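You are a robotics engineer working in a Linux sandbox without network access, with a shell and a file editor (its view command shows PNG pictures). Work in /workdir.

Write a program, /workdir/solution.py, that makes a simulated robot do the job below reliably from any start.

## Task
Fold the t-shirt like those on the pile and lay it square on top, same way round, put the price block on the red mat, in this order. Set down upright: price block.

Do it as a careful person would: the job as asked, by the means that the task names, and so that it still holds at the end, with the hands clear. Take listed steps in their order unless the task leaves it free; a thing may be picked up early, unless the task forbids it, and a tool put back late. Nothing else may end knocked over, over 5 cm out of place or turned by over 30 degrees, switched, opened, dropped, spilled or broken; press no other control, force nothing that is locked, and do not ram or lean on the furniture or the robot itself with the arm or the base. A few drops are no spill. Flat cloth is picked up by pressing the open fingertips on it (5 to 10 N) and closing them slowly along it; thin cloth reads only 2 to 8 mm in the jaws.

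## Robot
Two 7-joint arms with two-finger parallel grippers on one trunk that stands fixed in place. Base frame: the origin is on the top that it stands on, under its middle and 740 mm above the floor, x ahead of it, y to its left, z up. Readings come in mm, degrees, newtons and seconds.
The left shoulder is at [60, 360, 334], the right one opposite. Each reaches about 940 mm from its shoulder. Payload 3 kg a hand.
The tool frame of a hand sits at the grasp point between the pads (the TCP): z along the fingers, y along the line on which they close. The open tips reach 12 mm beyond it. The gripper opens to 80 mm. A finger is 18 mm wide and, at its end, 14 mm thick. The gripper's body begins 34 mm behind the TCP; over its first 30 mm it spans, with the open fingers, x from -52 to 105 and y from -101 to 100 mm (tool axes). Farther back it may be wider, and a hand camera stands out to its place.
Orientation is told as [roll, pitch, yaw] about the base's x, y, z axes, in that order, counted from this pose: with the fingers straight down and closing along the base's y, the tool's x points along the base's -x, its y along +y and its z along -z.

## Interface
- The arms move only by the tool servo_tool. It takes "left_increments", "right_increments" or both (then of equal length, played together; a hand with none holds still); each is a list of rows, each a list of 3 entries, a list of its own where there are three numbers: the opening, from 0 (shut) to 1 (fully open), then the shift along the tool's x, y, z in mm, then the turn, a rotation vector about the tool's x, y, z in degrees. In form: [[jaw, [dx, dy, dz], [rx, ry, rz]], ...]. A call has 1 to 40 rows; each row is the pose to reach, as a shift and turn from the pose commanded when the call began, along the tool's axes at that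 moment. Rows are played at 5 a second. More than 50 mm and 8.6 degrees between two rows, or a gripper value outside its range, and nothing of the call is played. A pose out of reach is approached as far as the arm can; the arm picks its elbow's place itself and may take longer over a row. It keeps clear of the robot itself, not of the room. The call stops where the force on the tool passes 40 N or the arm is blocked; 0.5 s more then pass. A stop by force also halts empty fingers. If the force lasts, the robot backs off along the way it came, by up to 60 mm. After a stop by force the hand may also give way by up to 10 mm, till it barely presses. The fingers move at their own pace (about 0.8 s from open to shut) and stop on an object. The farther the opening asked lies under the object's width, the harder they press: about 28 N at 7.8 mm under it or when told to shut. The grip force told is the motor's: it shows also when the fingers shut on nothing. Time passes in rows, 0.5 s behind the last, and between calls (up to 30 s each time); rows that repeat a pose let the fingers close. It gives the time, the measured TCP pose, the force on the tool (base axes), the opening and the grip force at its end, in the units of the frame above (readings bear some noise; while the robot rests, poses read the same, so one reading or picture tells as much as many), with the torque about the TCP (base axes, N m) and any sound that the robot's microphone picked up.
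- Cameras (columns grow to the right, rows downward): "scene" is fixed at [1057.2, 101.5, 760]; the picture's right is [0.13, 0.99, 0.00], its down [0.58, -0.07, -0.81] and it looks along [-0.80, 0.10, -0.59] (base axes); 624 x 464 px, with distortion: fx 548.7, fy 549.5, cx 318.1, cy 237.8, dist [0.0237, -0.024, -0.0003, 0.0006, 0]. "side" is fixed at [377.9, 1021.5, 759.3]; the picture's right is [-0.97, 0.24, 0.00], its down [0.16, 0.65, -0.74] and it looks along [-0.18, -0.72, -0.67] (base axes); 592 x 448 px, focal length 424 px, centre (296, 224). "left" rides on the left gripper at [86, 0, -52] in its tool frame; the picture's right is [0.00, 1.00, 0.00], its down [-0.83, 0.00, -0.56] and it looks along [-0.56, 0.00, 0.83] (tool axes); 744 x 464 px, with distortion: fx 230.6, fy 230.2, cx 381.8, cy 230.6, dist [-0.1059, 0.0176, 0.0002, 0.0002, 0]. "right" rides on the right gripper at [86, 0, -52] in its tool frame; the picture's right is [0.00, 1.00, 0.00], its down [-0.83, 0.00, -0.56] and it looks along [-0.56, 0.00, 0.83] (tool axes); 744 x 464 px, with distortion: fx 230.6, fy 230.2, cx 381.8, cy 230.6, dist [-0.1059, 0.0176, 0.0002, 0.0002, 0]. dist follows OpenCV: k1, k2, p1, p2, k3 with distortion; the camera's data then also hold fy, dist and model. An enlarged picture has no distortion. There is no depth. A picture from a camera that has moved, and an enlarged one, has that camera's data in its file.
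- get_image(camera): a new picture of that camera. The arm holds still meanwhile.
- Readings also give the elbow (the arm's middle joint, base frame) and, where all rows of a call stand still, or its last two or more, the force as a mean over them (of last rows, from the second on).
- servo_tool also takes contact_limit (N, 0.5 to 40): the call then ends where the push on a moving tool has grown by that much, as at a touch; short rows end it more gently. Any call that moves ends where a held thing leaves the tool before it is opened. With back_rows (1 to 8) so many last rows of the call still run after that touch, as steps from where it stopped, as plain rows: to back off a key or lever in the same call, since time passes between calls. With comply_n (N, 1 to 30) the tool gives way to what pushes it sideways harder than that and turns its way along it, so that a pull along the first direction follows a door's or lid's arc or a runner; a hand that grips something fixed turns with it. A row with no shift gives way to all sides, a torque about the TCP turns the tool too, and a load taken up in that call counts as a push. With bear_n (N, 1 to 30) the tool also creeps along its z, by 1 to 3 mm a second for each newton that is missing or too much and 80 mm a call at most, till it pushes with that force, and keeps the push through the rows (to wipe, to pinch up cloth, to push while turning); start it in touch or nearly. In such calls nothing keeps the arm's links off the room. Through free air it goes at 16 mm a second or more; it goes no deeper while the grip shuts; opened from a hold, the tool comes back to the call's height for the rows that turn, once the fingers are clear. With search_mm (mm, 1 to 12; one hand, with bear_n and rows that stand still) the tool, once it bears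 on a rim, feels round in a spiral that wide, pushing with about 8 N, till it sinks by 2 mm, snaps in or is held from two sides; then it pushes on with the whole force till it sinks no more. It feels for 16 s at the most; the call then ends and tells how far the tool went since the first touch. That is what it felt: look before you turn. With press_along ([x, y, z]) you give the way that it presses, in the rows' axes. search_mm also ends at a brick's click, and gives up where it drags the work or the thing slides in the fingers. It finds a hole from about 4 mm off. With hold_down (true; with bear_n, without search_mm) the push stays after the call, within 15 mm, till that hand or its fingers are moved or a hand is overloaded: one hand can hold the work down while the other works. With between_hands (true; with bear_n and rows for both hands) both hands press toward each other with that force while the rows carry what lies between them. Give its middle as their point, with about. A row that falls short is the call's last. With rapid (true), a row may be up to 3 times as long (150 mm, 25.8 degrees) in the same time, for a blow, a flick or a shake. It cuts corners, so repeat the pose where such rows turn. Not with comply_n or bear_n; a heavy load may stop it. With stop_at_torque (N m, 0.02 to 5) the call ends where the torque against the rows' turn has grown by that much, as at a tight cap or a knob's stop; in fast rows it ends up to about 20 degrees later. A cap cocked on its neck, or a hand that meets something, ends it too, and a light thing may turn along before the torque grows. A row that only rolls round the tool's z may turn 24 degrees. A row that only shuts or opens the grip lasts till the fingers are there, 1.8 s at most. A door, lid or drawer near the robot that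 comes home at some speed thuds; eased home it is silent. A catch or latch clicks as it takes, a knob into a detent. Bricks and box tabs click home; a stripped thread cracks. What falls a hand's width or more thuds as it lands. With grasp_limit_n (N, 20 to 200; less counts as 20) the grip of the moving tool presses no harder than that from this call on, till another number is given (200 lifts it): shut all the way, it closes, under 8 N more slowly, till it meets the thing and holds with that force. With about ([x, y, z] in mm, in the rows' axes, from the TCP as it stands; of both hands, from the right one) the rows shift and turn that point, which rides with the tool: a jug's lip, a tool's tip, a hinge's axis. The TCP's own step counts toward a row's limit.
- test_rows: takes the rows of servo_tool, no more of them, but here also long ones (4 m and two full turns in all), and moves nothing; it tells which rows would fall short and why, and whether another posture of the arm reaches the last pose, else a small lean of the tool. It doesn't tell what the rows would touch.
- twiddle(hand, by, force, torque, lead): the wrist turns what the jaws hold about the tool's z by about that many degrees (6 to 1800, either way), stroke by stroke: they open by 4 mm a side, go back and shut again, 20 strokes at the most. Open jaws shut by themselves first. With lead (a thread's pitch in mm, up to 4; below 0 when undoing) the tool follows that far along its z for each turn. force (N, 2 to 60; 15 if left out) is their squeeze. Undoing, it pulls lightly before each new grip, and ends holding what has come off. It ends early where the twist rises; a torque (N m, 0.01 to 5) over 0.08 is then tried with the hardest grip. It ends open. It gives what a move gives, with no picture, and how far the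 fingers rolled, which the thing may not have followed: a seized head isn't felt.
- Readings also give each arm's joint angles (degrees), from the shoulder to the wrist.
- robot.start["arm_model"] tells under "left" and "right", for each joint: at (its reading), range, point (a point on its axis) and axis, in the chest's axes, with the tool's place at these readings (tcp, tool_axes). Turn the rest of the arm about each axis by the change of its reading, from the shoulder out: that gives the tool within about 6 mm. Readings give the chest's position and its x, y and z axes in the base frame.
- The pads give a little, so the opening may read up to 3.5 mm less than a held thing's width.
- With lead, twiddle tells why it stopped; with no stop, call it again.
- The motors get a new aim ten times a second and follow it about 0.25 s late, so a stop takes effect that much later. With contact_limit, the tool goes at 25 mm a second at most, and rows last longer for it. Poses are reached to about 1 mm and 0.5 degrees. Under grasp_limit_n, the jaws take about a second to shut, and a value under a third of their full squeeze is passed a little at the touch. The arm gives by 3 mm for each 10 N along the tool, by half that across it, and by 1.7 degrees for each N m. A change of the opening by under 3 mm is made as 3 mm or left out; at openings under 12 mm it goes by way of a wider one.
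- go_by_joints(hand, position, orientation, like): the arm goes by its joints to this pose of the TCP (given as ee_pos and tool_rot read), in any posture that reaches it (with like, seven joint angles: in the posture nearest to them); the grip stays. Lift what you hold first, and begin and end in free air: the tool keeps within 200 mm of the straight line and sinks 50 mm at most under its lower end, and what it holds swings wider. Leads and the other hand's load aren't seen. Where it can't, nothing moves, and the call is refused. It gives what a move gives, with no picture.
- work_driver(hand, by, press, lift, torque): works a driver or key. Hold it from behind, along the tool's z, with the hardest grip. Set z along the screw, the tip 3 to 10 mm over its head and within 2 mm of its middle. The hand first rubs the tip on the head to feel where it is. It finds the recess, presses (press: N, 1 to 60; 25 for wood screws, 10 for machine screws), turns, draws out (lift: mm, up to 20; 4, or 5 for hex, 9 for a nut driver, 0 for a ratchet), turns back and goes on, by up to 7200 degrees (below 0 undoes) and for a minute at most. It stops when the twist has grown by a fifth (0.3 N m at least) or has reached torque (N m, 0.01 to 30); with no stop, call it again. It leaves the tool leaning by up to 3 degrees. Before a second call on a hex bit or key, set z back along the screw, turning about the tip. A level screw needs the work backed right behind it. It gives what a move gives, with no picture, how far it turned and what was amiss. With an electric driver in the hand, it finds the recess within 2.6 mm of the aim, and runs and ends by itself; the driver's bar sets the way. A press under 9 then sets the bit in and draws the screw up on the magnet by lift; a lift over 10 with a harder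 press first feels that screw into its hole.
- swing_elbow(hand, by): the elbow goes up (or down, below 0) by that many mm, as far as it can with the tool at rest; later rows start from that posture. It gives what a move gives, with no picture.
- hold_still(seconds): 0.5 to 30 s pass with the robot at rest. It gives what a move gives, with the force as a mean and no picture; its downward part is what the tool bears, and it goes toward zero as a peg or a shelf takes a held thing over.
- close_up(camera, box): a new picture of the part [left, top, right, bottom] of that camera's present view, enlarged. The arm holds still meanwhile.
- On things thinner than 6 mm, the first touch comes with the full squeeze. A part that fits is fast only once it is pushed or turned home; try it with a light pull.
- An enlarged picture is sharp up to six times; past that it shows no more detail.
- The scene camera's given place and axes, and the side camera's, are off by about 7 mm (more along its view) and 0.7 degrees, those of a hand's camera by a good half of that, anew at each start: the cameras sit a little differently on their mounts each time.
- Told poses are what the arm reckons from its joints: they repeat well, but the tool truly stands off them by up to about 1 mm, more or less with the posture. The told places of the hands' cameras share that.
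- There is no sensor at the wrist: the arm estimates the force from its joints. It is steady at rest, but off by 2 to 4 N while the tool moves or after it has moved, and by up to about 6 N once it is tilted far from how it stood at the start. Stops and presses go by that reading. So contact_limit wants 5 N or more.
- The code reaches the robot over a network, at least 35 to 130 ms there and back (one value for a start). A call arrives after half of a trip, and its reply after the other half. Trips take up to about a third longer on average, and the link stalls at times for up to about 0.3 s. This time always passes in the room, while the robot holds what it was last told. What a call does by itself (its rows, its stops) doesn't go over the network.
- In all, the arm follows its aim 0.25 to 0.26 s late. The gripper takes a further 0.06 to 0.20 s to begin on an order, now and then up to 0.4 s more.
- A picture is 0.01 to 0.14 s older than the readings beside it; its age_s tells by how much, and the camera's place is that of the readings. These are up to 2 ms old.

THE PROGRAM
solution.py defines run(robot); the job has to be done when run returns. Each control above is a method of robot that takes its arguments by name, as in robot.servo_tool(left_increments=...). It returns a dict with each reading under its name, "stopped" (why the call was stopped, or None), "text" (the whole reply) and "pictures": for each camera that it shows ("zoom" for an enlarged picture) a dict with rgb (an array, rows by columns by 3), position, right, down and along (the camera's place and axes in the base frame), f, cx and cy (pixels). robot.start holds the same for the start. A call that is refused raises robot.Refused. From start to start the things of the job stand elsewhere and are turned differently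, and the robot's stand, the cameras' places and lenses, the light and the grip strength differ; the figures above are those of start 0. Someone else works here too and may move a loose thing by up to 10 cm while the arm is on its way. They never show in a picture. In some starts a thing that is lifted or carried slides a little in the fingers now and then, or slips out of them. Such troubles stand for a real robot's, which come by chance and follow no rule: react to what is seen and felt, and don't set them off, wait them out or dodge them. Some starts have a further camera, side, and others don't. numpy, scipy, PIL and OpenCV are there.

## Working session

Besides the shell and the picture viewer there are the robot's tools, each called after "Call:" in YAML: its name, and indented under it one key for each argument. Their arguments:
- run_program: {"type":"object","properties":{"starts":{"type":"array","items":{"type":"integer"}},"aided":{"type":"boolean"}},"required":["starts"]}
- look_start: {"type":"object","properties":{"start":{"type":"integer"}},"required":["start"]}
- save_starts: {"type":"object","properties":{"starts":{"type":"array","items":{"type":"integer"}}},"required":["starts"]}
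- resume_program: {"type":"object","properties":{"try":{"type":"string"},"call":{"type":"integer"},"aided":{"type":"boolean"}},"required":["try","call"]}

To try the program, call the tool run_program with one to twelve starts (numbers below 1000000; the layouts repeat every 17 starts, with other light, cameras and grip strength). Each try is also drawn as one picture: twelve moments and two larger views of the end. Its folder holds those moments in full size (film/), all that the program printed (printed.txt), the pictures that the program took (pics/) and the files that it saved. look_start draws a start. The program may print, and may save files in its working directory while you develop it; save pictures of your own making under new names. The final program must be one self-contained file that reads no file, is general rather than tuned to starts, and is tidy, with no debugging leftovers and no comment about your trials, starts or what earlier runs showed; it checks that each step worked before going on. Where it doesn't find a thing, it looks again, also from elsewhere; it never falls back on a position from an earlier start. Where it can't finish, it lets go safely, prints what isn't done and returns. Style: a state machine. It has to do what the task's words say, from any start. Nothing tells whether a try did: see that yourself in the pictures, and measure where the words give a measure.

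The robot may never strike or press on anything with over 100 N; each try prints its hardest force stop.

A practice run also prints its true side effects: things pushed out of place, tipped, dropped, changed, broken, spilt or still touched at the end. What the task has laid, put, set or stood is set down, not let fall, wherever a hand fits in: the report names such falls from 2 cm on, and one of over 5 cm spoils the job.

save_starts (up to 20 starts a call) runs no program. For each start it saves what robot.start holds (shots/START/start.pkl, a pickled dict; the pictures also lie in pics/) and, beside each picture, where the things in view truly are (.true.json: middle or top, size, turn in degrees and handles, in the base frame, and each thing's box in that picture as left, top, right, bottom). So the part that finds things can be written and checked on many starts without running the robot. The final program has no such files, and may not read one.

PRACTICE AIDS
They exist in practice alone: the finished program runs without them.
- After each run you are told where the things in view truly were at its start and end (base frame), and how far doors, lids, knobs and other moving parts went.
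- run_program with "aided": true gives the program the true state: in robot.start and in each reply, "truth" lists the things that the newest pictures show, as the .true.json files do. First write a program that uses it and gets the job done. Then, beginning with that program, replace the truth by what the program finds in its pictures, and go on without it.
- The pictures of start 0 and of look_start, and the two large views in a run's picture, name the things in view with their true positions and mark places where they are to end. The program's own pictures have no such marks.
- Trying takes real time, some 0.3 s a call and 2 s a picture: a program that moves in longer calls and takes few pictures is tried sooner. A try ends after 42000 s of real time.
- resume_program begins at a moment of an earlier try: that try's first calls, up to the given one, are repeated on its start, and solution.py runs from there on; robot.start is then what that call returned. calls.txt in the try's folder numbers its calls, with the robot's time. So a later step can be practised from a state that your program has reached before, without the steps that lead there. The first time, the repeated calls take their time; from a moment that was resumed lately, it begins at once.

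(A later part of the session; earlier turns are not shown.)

```bash
cd /workdir; cat src/30_picture.py src/40_find.py
```

```text
# ---------------------------------------------------------------------------- pictures

class Picture:
    """A picture with its camera's geometry. `grey` is the colour of the table top in this camera."""

    def __init__(self, data, grey=None):
        self.rgb = np.asarray(data["rgb"], np.float32)
        self.position = np.array(data["position"], float)
        self.frame = np.array([data["right"], data["down"], data["along"]], float)
        self.focal = np.array([data["f"], data.get("fy", data["f"])])
        self.centre = np.array([data["cx"], data["cy"]])
        self.dist = np.array(data.get("dist", np.zeros(5)), float)
        self.grey = self._table_colour() if grey is None else grey

    def _table_colour(self):
        points = Grid((60, 400), (-700, 800), 10).points(0)
        colours = self.sample(self.rgb, points)[self.sees(points)]
        if len(colours) < 50:
            colours = self.rgb.reshape(-1, 3)[::50]
        spread = np.ptp(colours, axis=1) / (colours.sum(1) + 1)
        return np.median(colours[spread <= np.percentile(spread, 60)], axis=0) + 1

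    def project(self, points):
        """Pixels of points; those behind the camera or far off its axis land outside the picture."""
        local = (np.asarray(points, float) - self.position) @ self.frame.T
        depth = np.maximum(local[..., 2], 1e-3)
        x, y = local[..., 0] / depth, local[..., 1] / depth
        r2 = x * x + y * y
        k1, k2, p1, p2, k3 = self.dist
        scale = 1 + r2 * (k1 + r2 * (k2 + r2 * k3))
        bent = np.stack([x * scale + 2 * p1 * x * y + p2 * (r2 + 2 * x * x),
                         y * scale + p1 * (r2 + 2 * y * y) + 2 * p2 * x * y], -1)
        widest = 1.5 * ((self.centre / self.focal) ** 2).sum()
        return np.where((r2 < widest)[..., None], bent * self.focal + self.centre, -1e4)

    def sees(self, points):
        pixels = self.project(points)
        return ((pixels > 1) & (pixels < np.array(self.rgb.shape[1::-1]) - 2)).all(-1)

    def sample(self, image, points):
        """The values that an image of the picture's size has at a 2-D array of points in the room."""
        pixels = self.project(points).astype(np.float32)
        return cv2.remap(np.asarray(image, np.float32), pixels[..., 0], pixels[..., 1], cv2.INTER_LINEAR)

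    def colours(self, points=None):
        return Colours((self.rgb if points is None else self.sample(self.rgb, points)) / self.grey)


class Colours:
    """Sorts the pixels of a white-balanced image by colour; the table top has a brightness of 1."""

    def __init__(self, image):
        image = cv2.GaussianBlur(image.astype(np.float32), (0, 0), 0.7)
        self.brightness = image.mean(2)
        r, g, b = np.moveaxis(image / (image.sum(2, keepdims=True) + 0.06), 2, 0)
        hue = self.hue = (g - b) / np.maximum(r - b, 0.01)
        self.yellow = (r - b > 0.2) & (hue > 0.54) & (hue < 0.76)
        self.wood = (r - b > 0.12) & (hue > 0.33) & (hue <= 0.54)
        self.tan = (r - b > 0.1) & (hue > 0.33) & (hue < 0.8)
        self.red = (r - b > 0.2) & (hue <= 0.33)
        self.blue = (b - r > 0.055) & (g - r > 0.03) & (self.brightness > 0.3)
        self.print = self.red | self.blue
        self.cloth = self.yellow | self.print | (self.wood & grown(self.red, 3))


class Grid:
    """A raster of a level rectangle: rows run along x, columns along y."""

    def __init__(self, x_range, y_range, cell=2.0):
        self.origin, self.cell = np.array([x_range[0], y_range[0]], float), cell
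        self.xy = np.stack(np.meshgrid(np.arange(*x_range, cell), np.arange(*y_range, cell), indexing="ij"), -1)

    def points(self, z):
        return np.dstack([self.xy, np.full(self.xy.shape[:2], float(z))])

    def outline(self, mask):
        contours = cv2.findContours(mask.astype(np.uint8), cv2.RETR_EXTERNAL, cv2.CHAIN_APPROX_NONE)[0]
        return self.origin + self.cell * max(contours, key=len)[:, 0, ::-1]

    def lookup(self, mask, xy):
        index = np.round((np.asarray(xy) - self.origin) / self.cell).astype(int)
        inside = ((index >= 0) & (index < mask.shape)).all(-1)
        index = np.clip(index, 0, np.array(mask.shape) - 1)
        return mask[index[..., 0], index[..., 1]] * inside


def disc(radius):
    return cv2.getStructuringElement(cv2.MORPH_ELLIPSE, (2 * int(radius) + 1,) * 2)


def grown(mask, radius):
    return cv2.dilate(mask.astype(np.uint8), disc(radius)) > 0


def opened(mask, radius):
    return cv2.morphologyEx(mask.astype(np.uint8), cv2.MORPH_OPEN, disc(radius)) > 0


def closed(mask, radius):
    return cv2.morphologyEx(mask.astype(np.uint8), cv2.MORPH_CLOSE, disc(radius)) > 0


def pieces(mask, least=1):
    """The connected pieces of a mask, the largest first."""
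    labels, count = ndimage.label(mask)
    sizes = np.bincount(labels.ravel(), minlength=count + 1)[1:]
    return [labels == k + 1 for k in np.argsort(-sizes) if sizes[k] >= least]


def largest(mask):
    labels, count = ndimage.label(mask)
    return labels == 1 + np.argmax(np.bincount(labels.ravel(), minlength=2)[1:])


# ---------------------------------------------------------------------------- finding things in pictures

class Box:
    """A rectangle seen from above: `along` is the direction of its length."""

    def __init__(self, points, angle):
        self.angle, self.along = angle, direction(angle)
        self.across = leftward(self.along)
        local = points @ np.array([self.along, self.across]).T
        low, high = local.min(0), local.max(0)
        self.length, self.width = high - low
        self.centre = (low + high) / 2 @ np.array([self.along, self.across])

    @classmethod
    def narrowest(cls, points, near=0.0, span=90.0):
        """The narrowest rectangle round the points whose angle lies within `span` of `near`."""
        hull = cv2.convexHull(points.astype(np.float32))[:, 0].astype(float)
        return min((cls(hull, near + step) for step in np.arange(-span, span, 0.5)), key=lambda box: box.width)

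    def point(self, along, across=0.0):
        return self.centre + along * self.along + across * self.across

    def local(self, xy):
        return (np.asarray(xy) - self.centre) @ np.array([self.along, self.across]).T


class Patch:
    """One connected piece of a colour on a level raster."""

    def __init__(self, grid, mask):
        self.grid, self.mask = grid, ndimage.binary_fill_holes(mask)
        self.outline = grid.outline(self.mask)
        self.centre = grid.xy[self.mask].mean(0)
        self.area = self.mask.sum() * grid.cell ** 2

    def covers(self, xy):
        return self.grid.lookup(self.mask, xy)

    def fullness(self, radius):
        """For each point of the outline, the share of a disc round it that the patch covers."""
        kernel = disc(radius / self.grid.cell).astype(np.float32)
        share = cv2.filter2D(self.mask.astype(np.float32), -1, kernel / kernel.sum(), borderType=cv2.BORDER_CONSTANT)
        return self.grid.lookup(share, self.outline)


class Overhead:
    """A picture from above, laid on the level plane at height z."""

    def __init__(self, picture, z, front_edge, cell=2.0):
        reach = min(0.9 * (picture.position[2] - z), 460)
        x, y = picture.position[:2]
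        self.grid = Grid((max(x - reach, -120), min(x + reach, front_edge + 70)), (y - reach, y + reach), cell)
        self.colours = picture.colours(self.grid.points(z))
        self.eye, self.z = picture.position, z

    def filled_by(self, slab):
        """The cells in which a pressed shirt shows, with what it lies on."""
        mask = False
        for z in (0, slab.base + Slab.THICKNESS):
            xy = self.eye[:2] + (self.grid.xy - self.eye[:2]) * (self.eye[2] - z) / (self.eye[2] - self.z)
            mask = mask | (np.abs(slab.local(xy)) < [FOLDED_LENGTH / 2 + 6, FOLDED_WIDTH / 2 + 6]).all(2)
        return mask

    def patches(self, mask, least, most=np.inf):
        """The pieces of a mask whose area lies between two bounds."""
        found = [Patch(self.grid, piece) for piece in pieces(mask, least / self.grid.cell ** 2)]
        return [patch for patch in found if patch.area <= most]

    def red_patches(self):
        """The red patches as two lists: suns printed on a shirt, and those that lie by themselves."""
        suns, others = [], []
        for patch in self.patches(opened(self.colours.red, 3 / self.grid.cell), 600):
            ring = grown(patch.mask, 12 / self.grid.cell) & ~grown(patch.mask, 5 / self.grid.cell)
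            printed = self.colours.yellow[ring].mean() > 0.45 and np.median(self.colours.hue[patch.mask]) > 0.125
            (suns if printed else others).append(patch)
        return suns, others

    def garments(self, slabs=()):
        """The garments that show, but for the given pressed shirts."""
        mask = self.colours.cloth
        for slab in slabs:
            mask = mask & ~self.filled_by(slab)
        for patch in self.red_patches()[1]:
            mask = mask & ~grown(patch.mask, 5 / self.grid.cell)
        return self.patches(closed(opened(mask, 1), 5 / self.grid.cell), 12000)

    def prints(self):
        """For each print that shows: the middle of its sun and the rectangle round its waves."""
        found = []
        for sun in self.red_patches()[0]:
            near = np.linalg.norm(self.grid.xy - sun.centre, axis=2) < 115
            waves = self.grid.xy[opened(self.colours.blue, 1) & near]
            if len(waves) * self.grid.cell ** 2 > 500:
                found.append((sun, Box.narrowest(waves, heading(waves.mean(0) - sun.centre) + 90, 20)))
        return found


def find_slab(picture, front_edge, base, near=None):
    """A pressed shirt of the pile that lies at height `base`, told by its flat and whole print."""
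    slabs = [Slab(sun.centre - Slab.SUN * direction(waves.angle - 90), waves.angle - 90, base)
             for sun, waves in Overhead(picture, base + Slab.THICKNESS, front_edge).prints()
             if 1600 < sun.area < 2600 and 112 < waves.length < 140 and 44 < waves.width < 70]
    return next((slab for slab in slabs if near is None or np.linalg.norm(slab.centre - near) < 130), None)


def find_shirt(picture, front_edge, slabs, z):
    """The largest garment that is none of the given pressed shirts."""
    view = Overhead(picture, z, front_edge)
    for garment in view.garments(slabs):
        if all(np.linalg.norm(garment.centre - slab.centre) > 130 for slab in slabs):
            garment.sun = next((sun for sun in view.red_patches()[0] if garment.covers(sun.centre)), None)
            return garment
    return None


def find_sun(picture, front_edge, z, near):
    """The sun of the print that shows close to a place at height z."""
    suns = [sun for sun in Overhead(picture, z, front_edge).red_patches()[0] if np.linalg.norm(sun.centre - near) < 80]
    return min(suns, key=lambda sun: np.linalg.norm(sun.centre - near), default=None)


def find_mat(picture, front_edge):
    """The red area of the mat's size that is not printed on a shirt; the price block may part it in two."""
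    patches = Overhead(picture, MAT_SIZE[2], front_edge, cell=1.0).red_patches()[1]
    for patch in patches:
        parts = [part for part in patches if np.linalg.norm(part.centre - patch.centre) < 75]
        if 0.45 < sum(part.area for part in parts) / (MAT_SIZE[0] * MAT_SIZE[1]) < 1.4:
            return Box.narrowest(np.concatenate([part.outline for part in parts]))
    return None


def find_block(picture, front_edge):
    """The top of the upright price block."""
    view = Overhead(picture, BLOCK_SIZE[2], front_edge, cell=1.0)
    mask = view.colours.tan & (view.grid.xy < [front_edge + 10, WIDEST_TABLE]).all(2)
    for patch in view.garments():
        mask &= ~grown(patch.mask, 4)
    boxes = []
    for patch in view.patches(closed(opened(mask, 3), 3), 600, 4500):
        lit = view.colours.brightness > 0.72 * np.percentile(view.colours.brightness[patch.mask], 80)
        boxes += [Box.narrowest(top.outline) for top in view.patches(opened(patch.mask & lit, 3), 500)[:1]]
    boxes = [box for box in boxes if 40 < box.length < 80 and 14 < box.width < 50]
    return min(boxes, key=lambda box: np.hypot(box.length - BLOCK_SIZE[0], box.width - BLOCK_SIZE[1]), default=None)


def find_rim(picture, grid, axis):
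    """Where, along an axis of the raster, the table top meets its wooden rim, seen from beyond the rim."""
    share = picture.colours(grid.points(0)).wood.mean(1 - axis)
    if share.max() < 0.7:
        return None
    return float(grid.origin[axis] + grid.cell * np.argmax(share > 0.6 * share.max()))


def carved(pictures, grid, heights):
    """The cells of a stack of rasters that show as the largest garment in every picture that has them in view."""
    masks = [ndimage.binary_fill_holes(closed(picture.colours().cloth, 2)) for picture in pictures]
    masks = [mask & largest(grown(mask, 3)) for mask in masks]
    solid = []
    for z in heights:
        points = grid.points(z)
        seen = np.array([picture.sees(points) for picture in pictures])
        cloth = np.array([picture.sample(mask, points) > 0.4 for picture, mask in zip(pictures, masks)])
        solid.append((cloth | ~seen).all(0) & (seen.sum(0) >= 2))
    return largest(ndimage.binary_opening(solid, np.ones((2, 2, 2))))


def summits(values, places, apart):
    """Indices of the local minima of `values`, the lowest first."""
    order, found = np.argsort(values), []
    for i in order:
        if not np.isfinite(values[i]):
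            break
        near = np.linalg.norm(places - places[i], axis=1) < apart
        if values[i] <= values[near].min() and not near[found].any():
            found.append(i)
    return found


def inward_from(shirt, tip):
    """The direction from a point of the outline into the cloth."""
    near = shirt.mask & (np.linalg.norm(shirt.grid.xy - tip, axis=2) < 70)
    return unit(shirt.grid.xy[near].mean(0) - tip)


def find_lobe(heap):
    """Of the three ends that stick out most from a heap, the one that lies by itself: likeliest a sleeve."""
    tips = heap.outline[summits(heap.fullness(60), heap.outline, 50)[:3]]
    return max(tips, key=lambda tip: np.linalg.norm(tips - tip, axis=1).sum())


def find_hanging_tips(pictures, holder):
    """The lowest points of a shirt that hangs from `holder`, the lowest first."""
    grid = Grid(holder[0] + np.array([-150, 150]), holder[1] + np.array([-150, 150]), 3.0)
    heights = np.arange(max(holder[2] - 580, 80), holder[2] - 220, 3.0)
    solid = carved(pictures, grid, heights)
    bottom = np.where(solid.any(0), heights[solid.argmax(0)], np.inf)
    places, levels = grid.xy[np.isfinite(bottom)], bottom[np.isfinite(bottom)]
    tips = []
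    for i in summits(levels, places, 28):
        end = (np.linalg.norm(places - places[i], axis=1) < 28) & (levels < levels[i] + 10)
        tips.append(at(places[end].mean(0), levels[i]))
    return [tip for tip in tips if tip[2] < tips[0][2] + 70]


class NearEdge:
    """The straight stretch of a dragged-out shirt's outline that faces the robot; the left corner comes first."""

    def __init__(self, shirt):
        outline, points = shirt.outline, shirt.grid.xy[shirt.mask]

        def straightness(inward):
            depth, along = outline @ inward, outline @ leftward(inward)
            return len(np.unique(np.round(along[depth < depth.min() + 14] / 6)))
        inward = max(map(direction, np.arange(-15.0, 16.0)), key=straightness)
        across, front = leftward(inward), (outline @ inward).min()
        widths = [np.ptp(points[np.abs(points @ inward - front - depth) < 4] @ across) for depth in (36, 52, 68)]
        band = outline[outline @ inward < front + 50]
        self.corners = [band[np.argmax(band @ (side * across - inward))] for side in (1, -1)]
        self.is_hem = min(widths) > SHIRT_WIDTH - 40 and max(widths) < SHIRT_WIDTH + 18
        self.is_shoulder = 200 < widths[0] <= SHIRT_WIDTH - 40


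class Layout:
    """A shirt that lies lengthwise with its hem toward the robot, measured from the middle of the hem."""

    def __init__(self, shirt):
        self.shirt = shirt
        points = shirt.grid.xy[shirt.mask]
        self.hem, self.along = np.array([points[:, 0].min(), shirt.centre[1]]), np.array([1.0, 0.0])
        self.across = leftward(self.along)
        stations = np.arange(45.0, 215.0, 6.0)
        for _ in range(3):
            middle = [(self.reach(1, a) - self.reach(-1, a)) / 2 for a in stations]
            slope, offset = np.polyfit(stations, middle, 1)
            self.hem = self.hem + offset * self.across
            self.along = unit(self.along + slope * self.across)
            self.across = leftward(self.along)
            inner = np.abs((points - self.hem) @ self.across) < 60
            self.hem = self.hem + np.percentile((points[inner] - self.hem) @ self.along, 0.5) * self.along
        self.widths = np.array([self.reach(1, a) + self.reach(-1, a) for a in stations])
        self.length = ((points - self.hem) @ self.along).max()

    def point(self, along, across=0.0):
        return self.hem + along * self.along + across * self.across

    def reach(self, side, along):
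        """How far the cloth reaches from the middle line to one side."""
        steps = np.arange(0.0, 280.0, 1.0)
        covered = self.shirt.covers(self.point(along) + side * steps[:, None] * self.across)
        return steps[covered].max(initial=0.0)


class Packet(Box):
    """A folded shirt seen from above: `along` runs from the collar to the fold."""

    def __init__(self, shirt):
        super().__init__(shirt.outline, Box.narrowest(shirt.outline, 0.0, 20.0).angle)
        self.fullness = shirt.area / (self.length * self.width)
        self.sides = np.percentile(self.local(shirt.grid.xy[shirt.mask])[:, 1], [2, 98])
        self.sun = None if shirt.sun is None else self.local(shirt.sun.centre)
        self.sun_to_fold = None if shirt.sun is None else self.length / 2 - self.sun[0]

    def is_neat(self, slack):
        """Whether it is square, of the right size and has its print in the middle, give or take `slack`."""
        if self.sun is None or self.fullness < 0.75 - slack / 300:
            return False
        misses = (abs(self.width - 179) - 25, self.length - 252, abs(self.sun_to_fold - 102) - 28,
                  abs(self.sun[1] - self.sides.mean()) - 26)
        return max(misses) < slack
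```

```bash
cd /workdir; cat src/00_head.py src/10_arm.py src/20_body.py
```

```text
"""Fold a crumpled t-shirt, lay it on the pile, then put the price block on the red mat.

The job is a state machine (class Job). Without setbacks it goes through these states:

  survey                                        find the table's edge, the mat and the pile
  lift_heap, take_tip, spread_hem, lay_flat     hang the shirt up, hold it out, and lay it flat, print down
  measure_shirt, fold_left_side, fold_right_side, fold_in_half, check_packet
  clear_front, slide_tray_out, fetch_tray       borrow the pile's stiff top shirt as a tray
  load_tray, return_tray, push_tray_home        carry the folded shirt to the pile on it
  square_shirt                                  check that it lies flush with the pile, or draw it there
  put_block

A pile that stands in the middle of the table is pushed aside for the folding and then pushed back.
Lengths are in mm and angles in degrees, in the robot's base frame, unless said otherwise.
"""
import collections
import contextlib
import itertools

import cv2
import numpy as np
from scipy import ndimage
from scipy.spatial.transform import Rotation

HANDS = ("left", "right")
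SIDE = {"left": 1, "right": -1}
OTHER = {"left": "right", "right": "left"}
UP = np.array([0.0, 0.0, 1.0])
POINTING_DOWN = np.diag([-1.0, 1.0, -1.0])
FINGERTIP = 12.0

SHIRT_WIDTH, SHIRT_LENGTH = 315.0, 425.0
FOLDED_WIDTH, FOLDED_LENGTH = 189.0, 229.0
WORKSPACE_SIDES = (-730.0, 1200.0)
WIDEST_TABLE = 930.0
BLOCK_SIZE = (56.0, 28.0, 36.0)
MAT_SIZE = (100.0, 70.0, 3.0)

FOLD, STACK, PLACE = "fold the t-shirt", "lay it square on the pile", "put the price block on the red mat"


class Setback(Exception):
    """A step did not work out; the state machine decides how to go on."""


class NoRoom(Setback):
    """The arms cannot make a move without touching something; nothing has moved."""


class Missed(Setback):
    """A grip took nothing, and all lies as it did."""


def unit(v):
    v = np.asarray(v, float)
    return v / (np.linalg.norm(v) + 1e-12)


def heading(v):
    return float(np.degrees(np.arctan2(v[1], v[0])))


def direction(angle):
    return np.array([np.cos(np.radians(angle)), np.sin(np.radians(angle))])


def leftward(v):
    return np.array([-v[1], v[0]])


def wrap(angle, period=360.0):
    return (angle + period / 2) % period - period / 2


def at(xy, z):
    return np.array([xy[0], xy[1], z], float)


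def turn(axis, angle):
    return Rotation.from_rotvec(unit(axis) * np.radians(angle)).as_matrix()


def tool(yaw, pitch=0.0, roll=0.0):
    """Tool axes. The camera faces `yaw`; a positive pitch swings the fingers back, toward its mount."""
    return Rotation.from_euler("xyz", [roll, pitch, yaw], degrees=True).as_matrix() @ POINTING_DOWN


def jaws_along_x(side, tilt=0.0, swing=0.0, yaw=0.0):
    """Tool axes that close along x, with the camera mounted on `side` (+1 is left).

    `tilt` turns the fingers toward the robot, `swing` turns them to the left between the pads.
    """
    return turn(UP, yaw) @ turn([0, 1, 0], tilt) @ turn([1, 0, 0], swing) @ tool(-90 * side)


def tool_angles(axes):
    return Rotation.from_matrix(axes @ POINTING_DOWN).as_euler("xyz", degrees=True)


# ---------------------------------------------------------------------------- arm model

class Arm:
    """Kinematics and a sphere model of one arm; all methods take a batch of postures."""

    def __init__(self, model, chest, chest_axes):
        frame = np.array(chest_axes, float).T
        self.zero = np.array(model["at"], float)
        self.low, self.high = np.array(model["range"], float).T
        self.points = np.array(model["point"]) @ frame.T + chest
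        self.axes = np.array([unit(a) for a in model["axis"]]) @ frame.T
        self.tcp = frame @ model["tcp"] + chest
        self.tool_axes = Rotation.from_matrix(frame @ np.array(model["tool_axes"]).T).as_matrix()
        self.cross = np.array([np.cross(np.eye(3), a) for a in self.axes])
        self.base = self.points[0, :2]
        self._place_spheres()

    def _place_spheres(self):
        """Covers the arm and the hand with spheres, each given as (link, centre, radius)."""
        p, a = self.points, self.axes
        upper = p[2] - p[1]
        fore = a[4] * ((p[4] - p[3]) @ a[4])

        def in_tool(x, y, z):
            return self.tcp + self.tool_axes @ [x, y, z]

        spheres = [(0, at(self.base, 60), 76), (0, at(self.base - [55, 0], 20), 88), (0, at(self.base, 140), 66),
                   (1, at(self.base, 220), 72), (1, p[1] + 55 * a[1], 68), (1, p[1] - 55 * a[1], 68),
                   (2, p[1] + 0.35 * upper, 68), (2, p[1] + 0.6 * upper, 60), (3, p[1] + 0.85 * upper, 62),
                   (3, p[3] + 48 * a[3], 60), (3, p[3] - 48 * a[3], 60),
                   (4, p[4] - 0.85 * fore, 62), (4, p[4] - 0.65 * fore, 58), (5, p[4] - 0.45 * fore, 66)]
        for s in (-1, 1):
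            spheres += [(5, p[4] - 0.22 * fore + s * 45 * a[5], 48), (5, p[4] + s * 42 * a[5], 56)]
        spheres += [(6, in_tool(0, 0, -245), 50), (6, in_tool(0, 0, -190), 50), (7, in_tool(0, 0, -130), 62)]
        spheres += [(7, in_tool(0, y, -66), 34) for y in (-78, -40, 0, 40, 78)]
        spheres += [(7, in_tool(-35, 0, -55), 22), (7, in_tool(50, 0, -62), 18), (7, in_tool(88, 0, -54), 20),
                    (7, in_tool(0, 0, -18), 17)]
        self.link = np.array([s[0] for s in spheres])
        self.centres = np.array([s[1] for s in spheres])
        self.radii = np.array([s[2] for s in spheres], float)

    def _links(self, q):
        """The turn and the shift that take each link from the model's posture to the postures q."""
        angle = np.radians(q - self.zero)[:, :, None, None]
        spin = np.eye(3) + np.sin(angle) * self.cross + (1 - np.cos(angle)) * (self.cross @ self.cross)
        shift = self.points - np.einsum("njab,jb->nja", spin, self.points)
        rot, pos = np.empty((len(q), 8, 3, 3)), np.zeros((len(q), 8, 3))
        rot[:, 0] = np.eye(3)
        for j in range(7):
            pos[:, j + 1] = pos[:, j] + np.einsum("nab,nb->na", rot[:, j], shift[:, j])
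            rot[:, j + 1] = rot[:, j] @ spin[:, j]
        return rot, pos

    def pose(self, q):
        rot, pos = self._links(q)
        return rot[:, 7] @ self.tcp + pos[:, 7], rot[:, 7] @ self.tool_axes

    def spheres(self, q):
        rot, pos = self._links(q)
        return np.einsum("nsab,sb->nsa", rot[:, self.link], self.centres) + pos[:, self.link]

    def step(self, q, position, axes, limit=25.0):
        """One least-squares step toward a pose, as the servo takes it; also gives the miss before it."""
        rot, pos = self._links(q)
        tcp = rot[:, 7] @ self.tcp + pos[:, 7]
        joint_axes = np.einsum("njab,jb->nja", rot[:, :7], self.axes)
        joint_points = np.einsum("njab,jb->nja", rot[:, :7], self.points) + pos[:, :7]
        jac = np.concatenate([np.cross(joint_axes, tcp[:, None] - joint_points) / 300, joint_axes], 2)
        twist = Rotation.from_matrix(axes @ (rot[:, 7] @ self.tool_axes).transpose(0, 2, 1)).as_rotvec()
        error = np.concatenate([(position - tcp) / 300, twist], 1)
        gram = jac.transpose(0, 2, 1) @ jac + 1e-4 * np.eye(6)
        dq = np.degrees(jac @ np.linalg.solve(gram, error[:, :, None]))[:, :, 0]
        dq *= np.minimum(1, limit / (np.abs(dq).max(1, keepdims=True) + 1e-9))
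        return np.clip(q + dq, self.low, self.high), 300 * np.linalg.norm(error, axis=1)

    def seeds(self, position):
        """Postures from which to search for a pose: the elbow up, and swung to either side."""
        sign = np.sign(self.axes[0, 2])
        bearing = sign * heading(position[:2] - self.base)
        return np.array([[bearing + swing, -15, -swing, 135, wrist, 55, -45] for swing, wrist in
                         ((0, 0), (-30, 0), (30, 0), (-60, 0), (60, 0), (-30, 70), (30, -70))], float)

    def solve(self, q, position, axes):
        """Postures that reach the poses, found from the postures q, and by how much they miss."""
        q = np.clip(q, self.low, self.high)
        now = self.pose(q)[1]
        local = now.transpose(0, 2, 1) @ axes
        roll = np.degrees(np.arctan2(local[:, 1, 0] - local[:, 0, 1], local[:, 0, 0] + local[:, 1, 1]))
        middle = (self.low[6] + self.high[6]) / 2
        q[:, 6] = middle + wrap(q[:, 6] + roll * np.sign(self.axes[6] @ self.tool_axes[:, 2]) - middle)
        for _ in range(14):
            q, miss = self.step(q, position, axes)
        return q, miss

    def follow(self, q, positions, axes):
        """Postures along paths of poses (batch by row), and the worst miss on each."""
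        postures = []
        for k in range(positions.shape[1]):
            q, _ = self.step(q, positions[:, k], axes[:, k])
            q, _ = self.step(q, positions[:, k], axes[:, k])
            postures.append(q)
        postures = np.stack(postures, 1)
        reached = self.pose(postures.reshape(-1, 7))[0].reshape(positions.shape)
        return postures, np.linalg.norm(reached - positions, axis=2).max(1)


def distances(a, b):
    """Between all points of two sets, for a batch of such pairs."""
    square = (a ** 2).sum(2)[:, :, None] + (b ** 2).sum(2)[:, None] - 2 * a @ b.transpose(0, 2, 1)
    return np.sqrt(np.maximum(square, 0))


class Room:
    """Clearances of the arms from themselves, the trunk, the walls, the table and the pile."""

    TRUNK = np.array([[0, 0, 15, 46], [25, 0, 80, 32], [-20, 0, 80, 36], [-75, 0, 80, 36]]
                     + [[-0.22 * z, 0, z, 22] for z in range(120, 1000, 40)], float)

    def __init__(self, arms):
        self.arms = arms
        self.back_wall = -200.0
        self.pile, self.pile_top = None, 0.0
        self.front_edge = np.inf

    def clearance(self, hand, q):
        """Least free distance of each posture; near a joint's limit, a degree counts as 3 mm."""
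        arm = self.arms[hand]
        centres, radii = arm.spheres(q), arm.radii
        moving, wrist = arm.link >= 2, arm.link >= 5
        c, r = centres[:, moving], radii[moving]
        over_table = np.hypot(np.maximum(c[:, :, 0] - self.front_edge, 0), np.maximum(c[:, :, 2], 0))
        gaps = [(distances(c, self.TRUNK[None, :, :3]) - r[:, None] - self.TRUNK[:, 3]).min((1, 2)),
                (c[:, :, 0] - r).min(1) - self.back_wall,
                (c[:, :, 1] - r).min(1) - WORKSPACE_SIDES[0],
                WORKSPACE_SIDES[1] - (c[:, :, 1] + r).max(1),
                3 * (over_table - r)[:, :-1].min(1),
                3 * np.minimum(q - arm.low, arm.high - q).min(1)]
        foot = arm.link <= 1
        gaps.append((distances(centres[:, wrist], centres[:, foot]) - radii[wrist, None] - radii[foot]).min((1, 2)))
        if self.pile is not None:
            outside = np.dstack([np.abs(self.pile.local(c[:, :, :2])) - [FOLDED_LENGTH / 2, FOLDED_WIDTH / 2],
                                 c[:, :, 2] - self.pile_top])
            gaps.append(2 * (np.linalg.norm(np.maximum(outside, 0), axis=2) - r).min(1))
        return np.min(gaps, 0)

    def between(self, q):
        """Least free distance between the two arms, beyond the margin that the robot itself keeps."""
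        left, right = self.arms["left"], self.arms["right"]
        a, b = left.spheres(q["left"]), right.spheres(q["right"])
        return (distances(a, b) - left.radii[:, None] - right.radii).min((1, 2)) - 20


# ---------------------------------------------------------------------------- motion

class Way:
    """A waypoint of one hand. What is left out stays as it was; `step` is the travel per row."""

    def __init__(self, position=None, axes=None, jaw=None, step=45.0, rows=1):
        self.position = None if position is None else np.array(position, float)
        self.axes, self.jaw, self.step, self.rows = axes, jaw, step, rows


def tip_at(point, axes, **more):
    """The waypoint that brings the fingertips to a point."""
    return Way(point - FINGERTIP * axes[:, 2], axes, **more)


def filled(ways, start):
    """The waypoints that follow `start`, with nothing left out."""
    full, position, axes, jaw = [], start.position, start.axes, start.jaw
    for way in ways:
        position = position if way.position is None else way.position
        axes = axes if way.axes is None else way.axes
        jaw = jaw if way.jaw is None else way.jaw
        full.append(Way(position, axes, jaw, way.step, way.rows))
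    return full


def rows_needed(a, b, step=None, spin=7.5):
    angle = np.degrees(Rotation.from_matrix(a.axes.T @ b.axes).magnitude())
    return int(np.ceil(max(np.linalg.norm(b.position - a.position) / (step or b.step), angle / spin, 1)))


def sampled(ways, counts):
    """Positions, axes and openings of the rows that lead through the waypoints, from the first on."""
    positions, axes, jaws = [], [], []
    for a, b, count in zip(ways, ways[1:], counts):
        share = np.arange(1, count + 1)[:, None] / count
        twist = Rotation.from_matrix(a.axes.T @ b.axes).as_rotvec()
        positions.append(a.position + share * (b.position - a.position))
        axes.append(a.axes @ Rotation.from_rotvec(share * twist).as_matrix())
        jaws += [b.jaw] * count
    return np.concatenate(positions), np.concatenate(axes), jaws


Ranking = collections.namedtuple("Ranking", "option postures clearance cost")


class Plan:
    """For each hand that takes part: the option chosen, its waypoints and the postures along them."""

    def __init__(self, option, ways, postures, clearance):
        self.option, self.ways, self.postures, self.clearance = option, ways, postures, clearance

    def part(self, first, last=None):
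        return {hand: ways[first:last] for hand, ways in self.ways.items()}


class Body:
    """The robot's two arms: readings, planned moves and pictures."""

    AMPLE, TIGHTEST = 35.0, -14.0  # clearances; the spheres stand out beyond the arms, so a little overlap is safe

    def __init__(self, robot):
        self.robot = robot
        self.reading = dict(robot.start)
        chest = np.array(self.reading["chest position"], float)
        self.arms = {h: Arm(robot.start["arm_model"][h], chest, self.reading["chest axes"]) for h in HANDS}
        self.room = Room(self.arms)
        self.jaw = {h: 1.0 if self.gap(h) > 20 else 0.0 for h in HANDS}
        self.aim = {h: None for h in HANDS}

    def position(self, hand):
        return np.array(self.reading[hand + "_ee_pos"], float)

    def axes(self, hand):
        roll, pitch, yaw = self.reading[hand + "_tool_rot"]
        return tool(yaw, pitch, roll)

    def posture(self, hand):
        return np.array(self.reading[hand + "_joint angles"], float)

    def gap(self, hand):
        return self.reading[hand + "_finger_gap"]

    def grip(self, hand):
        return self.reading[hand + "_grip_force"]

    def here(self, hand):
        """The pose last commanded; after a stop, the measured one."""
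        position, axes = self.aim[hand] or (self.position(hand), self.axes(hand))
        return Way(position, axes, self.jaw[hand])

    def call(self, control, **arguments):
        try:
            reply = getattr(self.robot, control)(**arguments)
        except self.robot.Refused as refusal:
            raise NoRoom("the robot refused a call: %s" % refusal) from None
        self.reading.update(reply)
        return reply

    def holds(self, hand):
        """Whether the fingers were told to shut and have something between them."""
        return self.jaw[hand] == 0 and 0.6 < self.gap(hand) < 65

    def move(self, ways, may_stop=False, **options):
        """Plays the hands' waypoints in step with each other. Tells whether they were played to the end."""
        length = max(len(w) for w in ways.values())
        full = {}
        for hand, given in ways.items():
            now = self.here(hand)
            full[hand] = [now] + filled(list(given) + [Way()] * (length - len(given)), now)
        counts = [max(max(rows_needed(w[k], w[k + 1]), w[k + 1].rows) for w in full.values()) for k in range(length)]
        paths = {hand: sampled(w, counts) for hand, w in full.items()}
        for first in range(0, sum(counts), 40):
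            rows, part = {}, slice(first, first + 40)
            for hand, (positions, axes, jaws) in paths.items():
                now = self.here(hand)
                shifts = (positions[part] - now.position) @ now.axes
                turns = Rotation.from_matrix(now.axes.T @ axes[part]).as_rotvec(degrees=True)
                rows[hand + "_increments"] = [[float(j), s.tolist(), t.tolist()]
                                              for j, s, t in zip(jaws[part], shifts, turns)]
            stopped = self.call("servo_tool", **rows, **options)["stopped"]
            for hand, (positions, axes, jaws) in paths.items():
                self.aim[hand], self.jaw[hand] = (positions[part][-1], axes[part][-1]), jaws[part][-1]
            if "bear_n" not in options and max(np.linalg.norm(self.aim[h][0] - self.position(h)) for h in paths) > 15:
                stopped = stopped or "a hand fell short of its pose"
            if stopped or "bear_n" in options:
                self.aim.update(dict.fromkeys(paths))
            if stopped and not may_stop:
                raise Setback(stopped)
            if stopped:
                return False
        return True

    def spin_by(self, hand, angle, rows):
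        """Turns a tool that points down about the vertical, in longer rows than other turns may take."""
        now = self.here(hand)
        sense = now.axes[2, 2]
        shares = list(np.arange(1, rows + 1) / rows) + [1.0] * 4
        increments = [[float(now.jaw), [0, 0, 0], [0, 0, float(np.sign(sense) * angle * share)]] for share in shares]
        self.aim[hand] = None
        stopped = self.call("servo_tool", **{hand + "_increments": increments})["stopped"]
        if stopped:
            raise Setback(stopped)

    def plan(self, options, costs=None, placed=()):
        """Picks, for each hand, the list of waypoints and the posture that keep clearest.

        Hands in `placed` go on from where they are; the others begin at their first waypoint in any posture.
        A hand that takes no part is reckoned to be at rest, unless it holds something or the others are placed.
        """
        full = {}
        for hand, lists in options.items():
            now = self.here(hand)
            full[hand] = [filled(([now] if hand in placed else ways[:1]) + list(ways), now) for ways in lists]
        every = [ways for lists in full.values() for ways in lists]
        counts = [max(rows_needed(w[k], w[k + 1], 40.0, 15.0) for w in every) for k in range(len(every[0]) - 1)]
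        ranked = {}
        for hand in HANDS:
            if hand in full:
                ranked[hand] = self._rank(hand, full[hand], counts, (costs or {}).get(hand), hand in placed)
            else:
                still = self.posture(hand) if placed or self.holds(hand) else self.rest_posture(hand)
                postures = np.tile(still, (1, sum(counts), 1))
                ranked[hand] = Ranking([None], postures, np.array([self.AMPLE]), np.zeros(1))
        pairs = [self._partner(ranked, "left", k, 60) for k in range(len(ranked["left"].cost[:60]))]
        _, clearance, picks = max(pairs, key=lambda pair: pair[0])
        for hand in HANDS * 2:
            _, clearance, picks = self._partner(ranked, hand, picks[hand], 400)
        if clearance < self.TIGHTEST:
            raise NoRoom("the arms have no room for the move")
        option = {hand: ranked[hand].option[picks[hand]] for hand in options}
        return Plan(option, {hand: options[hand][option[hand]] for hand in options},
                    {hand: ranked[hand].postures[picks[hand]] for hand in options}, clearance)

    def _rank(self, hand, lists, counts, costs, placed):
        """One arm's paths through each list of waypoints, from each posture that it may begin in; the best first."""
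        arm = self.arms[hand]
        paths = [sampled(ways, counts) for ways in lists]
        seeds = self.posture(hand)[None] if placed else arm.seeds(lists[0][0].position)
        index = np.repeat(np.arange(len(lists)), len(seeds))
        positions, axes = np.array([p[0] for p in paths])[index], np.array([p[1] for p in paths])[index]
        q = np.tile(seeds, (len(lists), 1))
        if not placed:
            q, _ = arm.solve(q, positions[:, 0], axes[:, 0])
        postures, miss = arm.follow(q, positions, axes)
        clear = self.room.clearance(hand, postures.reshape(-1, 7)).reshape(len(index), -1).min(1)
        jerk = np.abs(np.diff(postures, axis=1)).max((1, 2), initial=0.0)
        clear = np.minimum(clear, self.AMPLE) - np.where(miss > 3, 50 + miss, 0) - 2 * np.maximum(jerk - 18, 0)
        cost = 0.02 * np.abs(postures[:, 0] - self.posture(hand)).max(1)
        if costs is not None:
            cost = cost + np.array(costs, float)[index]
        order = np.argsort(cost - clear)
        return Ranking(index[order], postures[order], clear[order], cost[order])

    def _partner(self, ranked, hand, pick, count):
        """Of the other hand's first `count` paths, the best one to go with a path of this hand."""
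        mine, theirs = ranked[hand], ranked[OTHER[hand]]
        paths = theirs.postures[:count]
        both = {hand: np.tile(mine.postures[pick], (len(paths), 1)), OTHER[hand]: paths.reshape(-1, 7)}
        apart = self.room.between(both).reshape(len(paths), -1).min(1)
        clear = np.minimum(apart, np.minimum(theirs.clearance[:count], mine.clearance[pick]))
        score = clear - theirs.cost[:count] - mine.cost[pick]
        best = np.argmax(score)
        return score[best], clear[best], {hand: pick, OTHER[hand]: best}

    def _sweep(self, hand, a, b, other, floor, apart):
        """By how much the way by the joints between two postures is tighter than it has to be."""
        q = np.linspace(a, b, 16)
        clear = np.minimum(self.room.clearance(hand, q), 2 * (self.arms[hand].pose(q)[0][:, 2] - floor) + self.AMPLE)
        return min(clear.min() - np.clip(min(clear[0], clear[-1]), 0, 20),
                   self.room.between({hand: q, OTHER[hand]: other[None]}).min() - apart)

    def _route(self, hand, now, goal, other, apart):
        """The postures that lead from one to another with the most room, and the margin that they leave."""
        arm = self.arms[hand]
        if np.abs(goal - now).max() < 1.5:
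            return 0.0, []
        ends = arm.pose(np.array([now, goal]))[0]
        floor = min(ends[:, 2].min(), 130)
        best = (self._sweep(hand, now, goal, other, floor, apart), [goal])
        if best[0] > -6:
            return best
        lifted = [arm.solve(q[None].copy(), at(p + 60 * unit(at(p[:2] - arm.base, 0)), max(p[2] + 100, 280)),
                            arm.pose(q[None])[1])[0][0] for q, p in zip((now, goal), ends)]
        rest = self.rest_posture(hand)
        for stops in ([lifted[0]], [lifted[1]], lifted, [rest], [lifted[0], rest, lifted[1]]):
            chain = [now] + stops + [goal]
            margin = min(self._sweep(hand, a, b, other, floor, apart) for a, b in zip(chain, chain[1:]))
            if margin > best[0]:
                best = (margin, stops + [goal])
            if margin > -6:
                break
        return best

    def rest_posture(self, hand):
        """The arm straight ahead of its own base, the hand high and clear of the middle."""
        arm = self.arms[hand]
        position = at(arm.base + [400, 0], 360)
        return arm.solve(arm.seeds(position)[:1], position, tool(0))[0][0]

    def _legs(self, goals, roundabout):
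        """Moves of one arm at a time that lead to the goals, in an order that leaves the arms room."""
        now = {h: self.posture(h) for h in HANDS}
        apart = min(25, *(self.room.between({h: q.get(h, now[h])[None] for h in HANDS})[0] for q in (now, goals)))
        orders = [[(a, goals.get(a)), (b, goals.get(b))] for a, b in (HANDS, HANDS[::-1])]
        orders += [[(b, self.rest_posture(b))] + order for order, b in zip(orders, HANDS[::-1])]
        orders += [[(a, self.rest_posture(a))] + order for order, a in zip(orders[2:], HANDS)]
        best = None
        for order in orders[4 if roundabout else 0:]:
            postures, margin, legs = dict(now), 0.0, []
            for hand, goal in order:
                if goal is not None and (hand in goals or not self.holds(hand)):
                    room, stops = self._route(hand, postures[hand], goal, postures[OTHER[hand]], apart)
                    postures[hand], margin, legs = goal, min(margin, room), legs + [(hand, q) for q in stops]
            if best is None or margin > best[0]:
                best = (margin, legs)
            if margin > -6:
                break
        return best[1]

    def travel(self, goals, roundabout=False):
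        """Takes arms by their joints to postures; where the robot finds no way, by way of rest."""
        for hand, q in self._legs(goals, roundabout):
            position, axes = (value[0] for value in self.arms[hand].pose(q[None]))
            self.aim[hand] = None
            try:
                stopped = self.call("go_by_joints", hand=hand, position=position.tolist(),
                                    orientation=tool_angles(axes).tolist(), like=q.tolist())["stopped"]
            except NoRoom:
                if not roundabout:
                    return self.travel(goals, True)
                stopped = not self.move({hand: [Way(position, axes)]}, may_stop=True)
            if stopped:
                raise Setback("the %s arm was stopped on its way" % hand)

    def rest(self, *hands):
        self.travel({hand: self.rest_posture(hand) for hand in hands})

    def begin(self, plan):
        """Takes the plan's hands to its start; an empty hand that has no part in it goes to rest."""
        goals = {hand: self.rest_posture(hand) for hand in HANDS if not self.holds(hand)}
        self.travel({**goals, **{hand: postures[0] for hand, postures in plan.postures.items()}})
```

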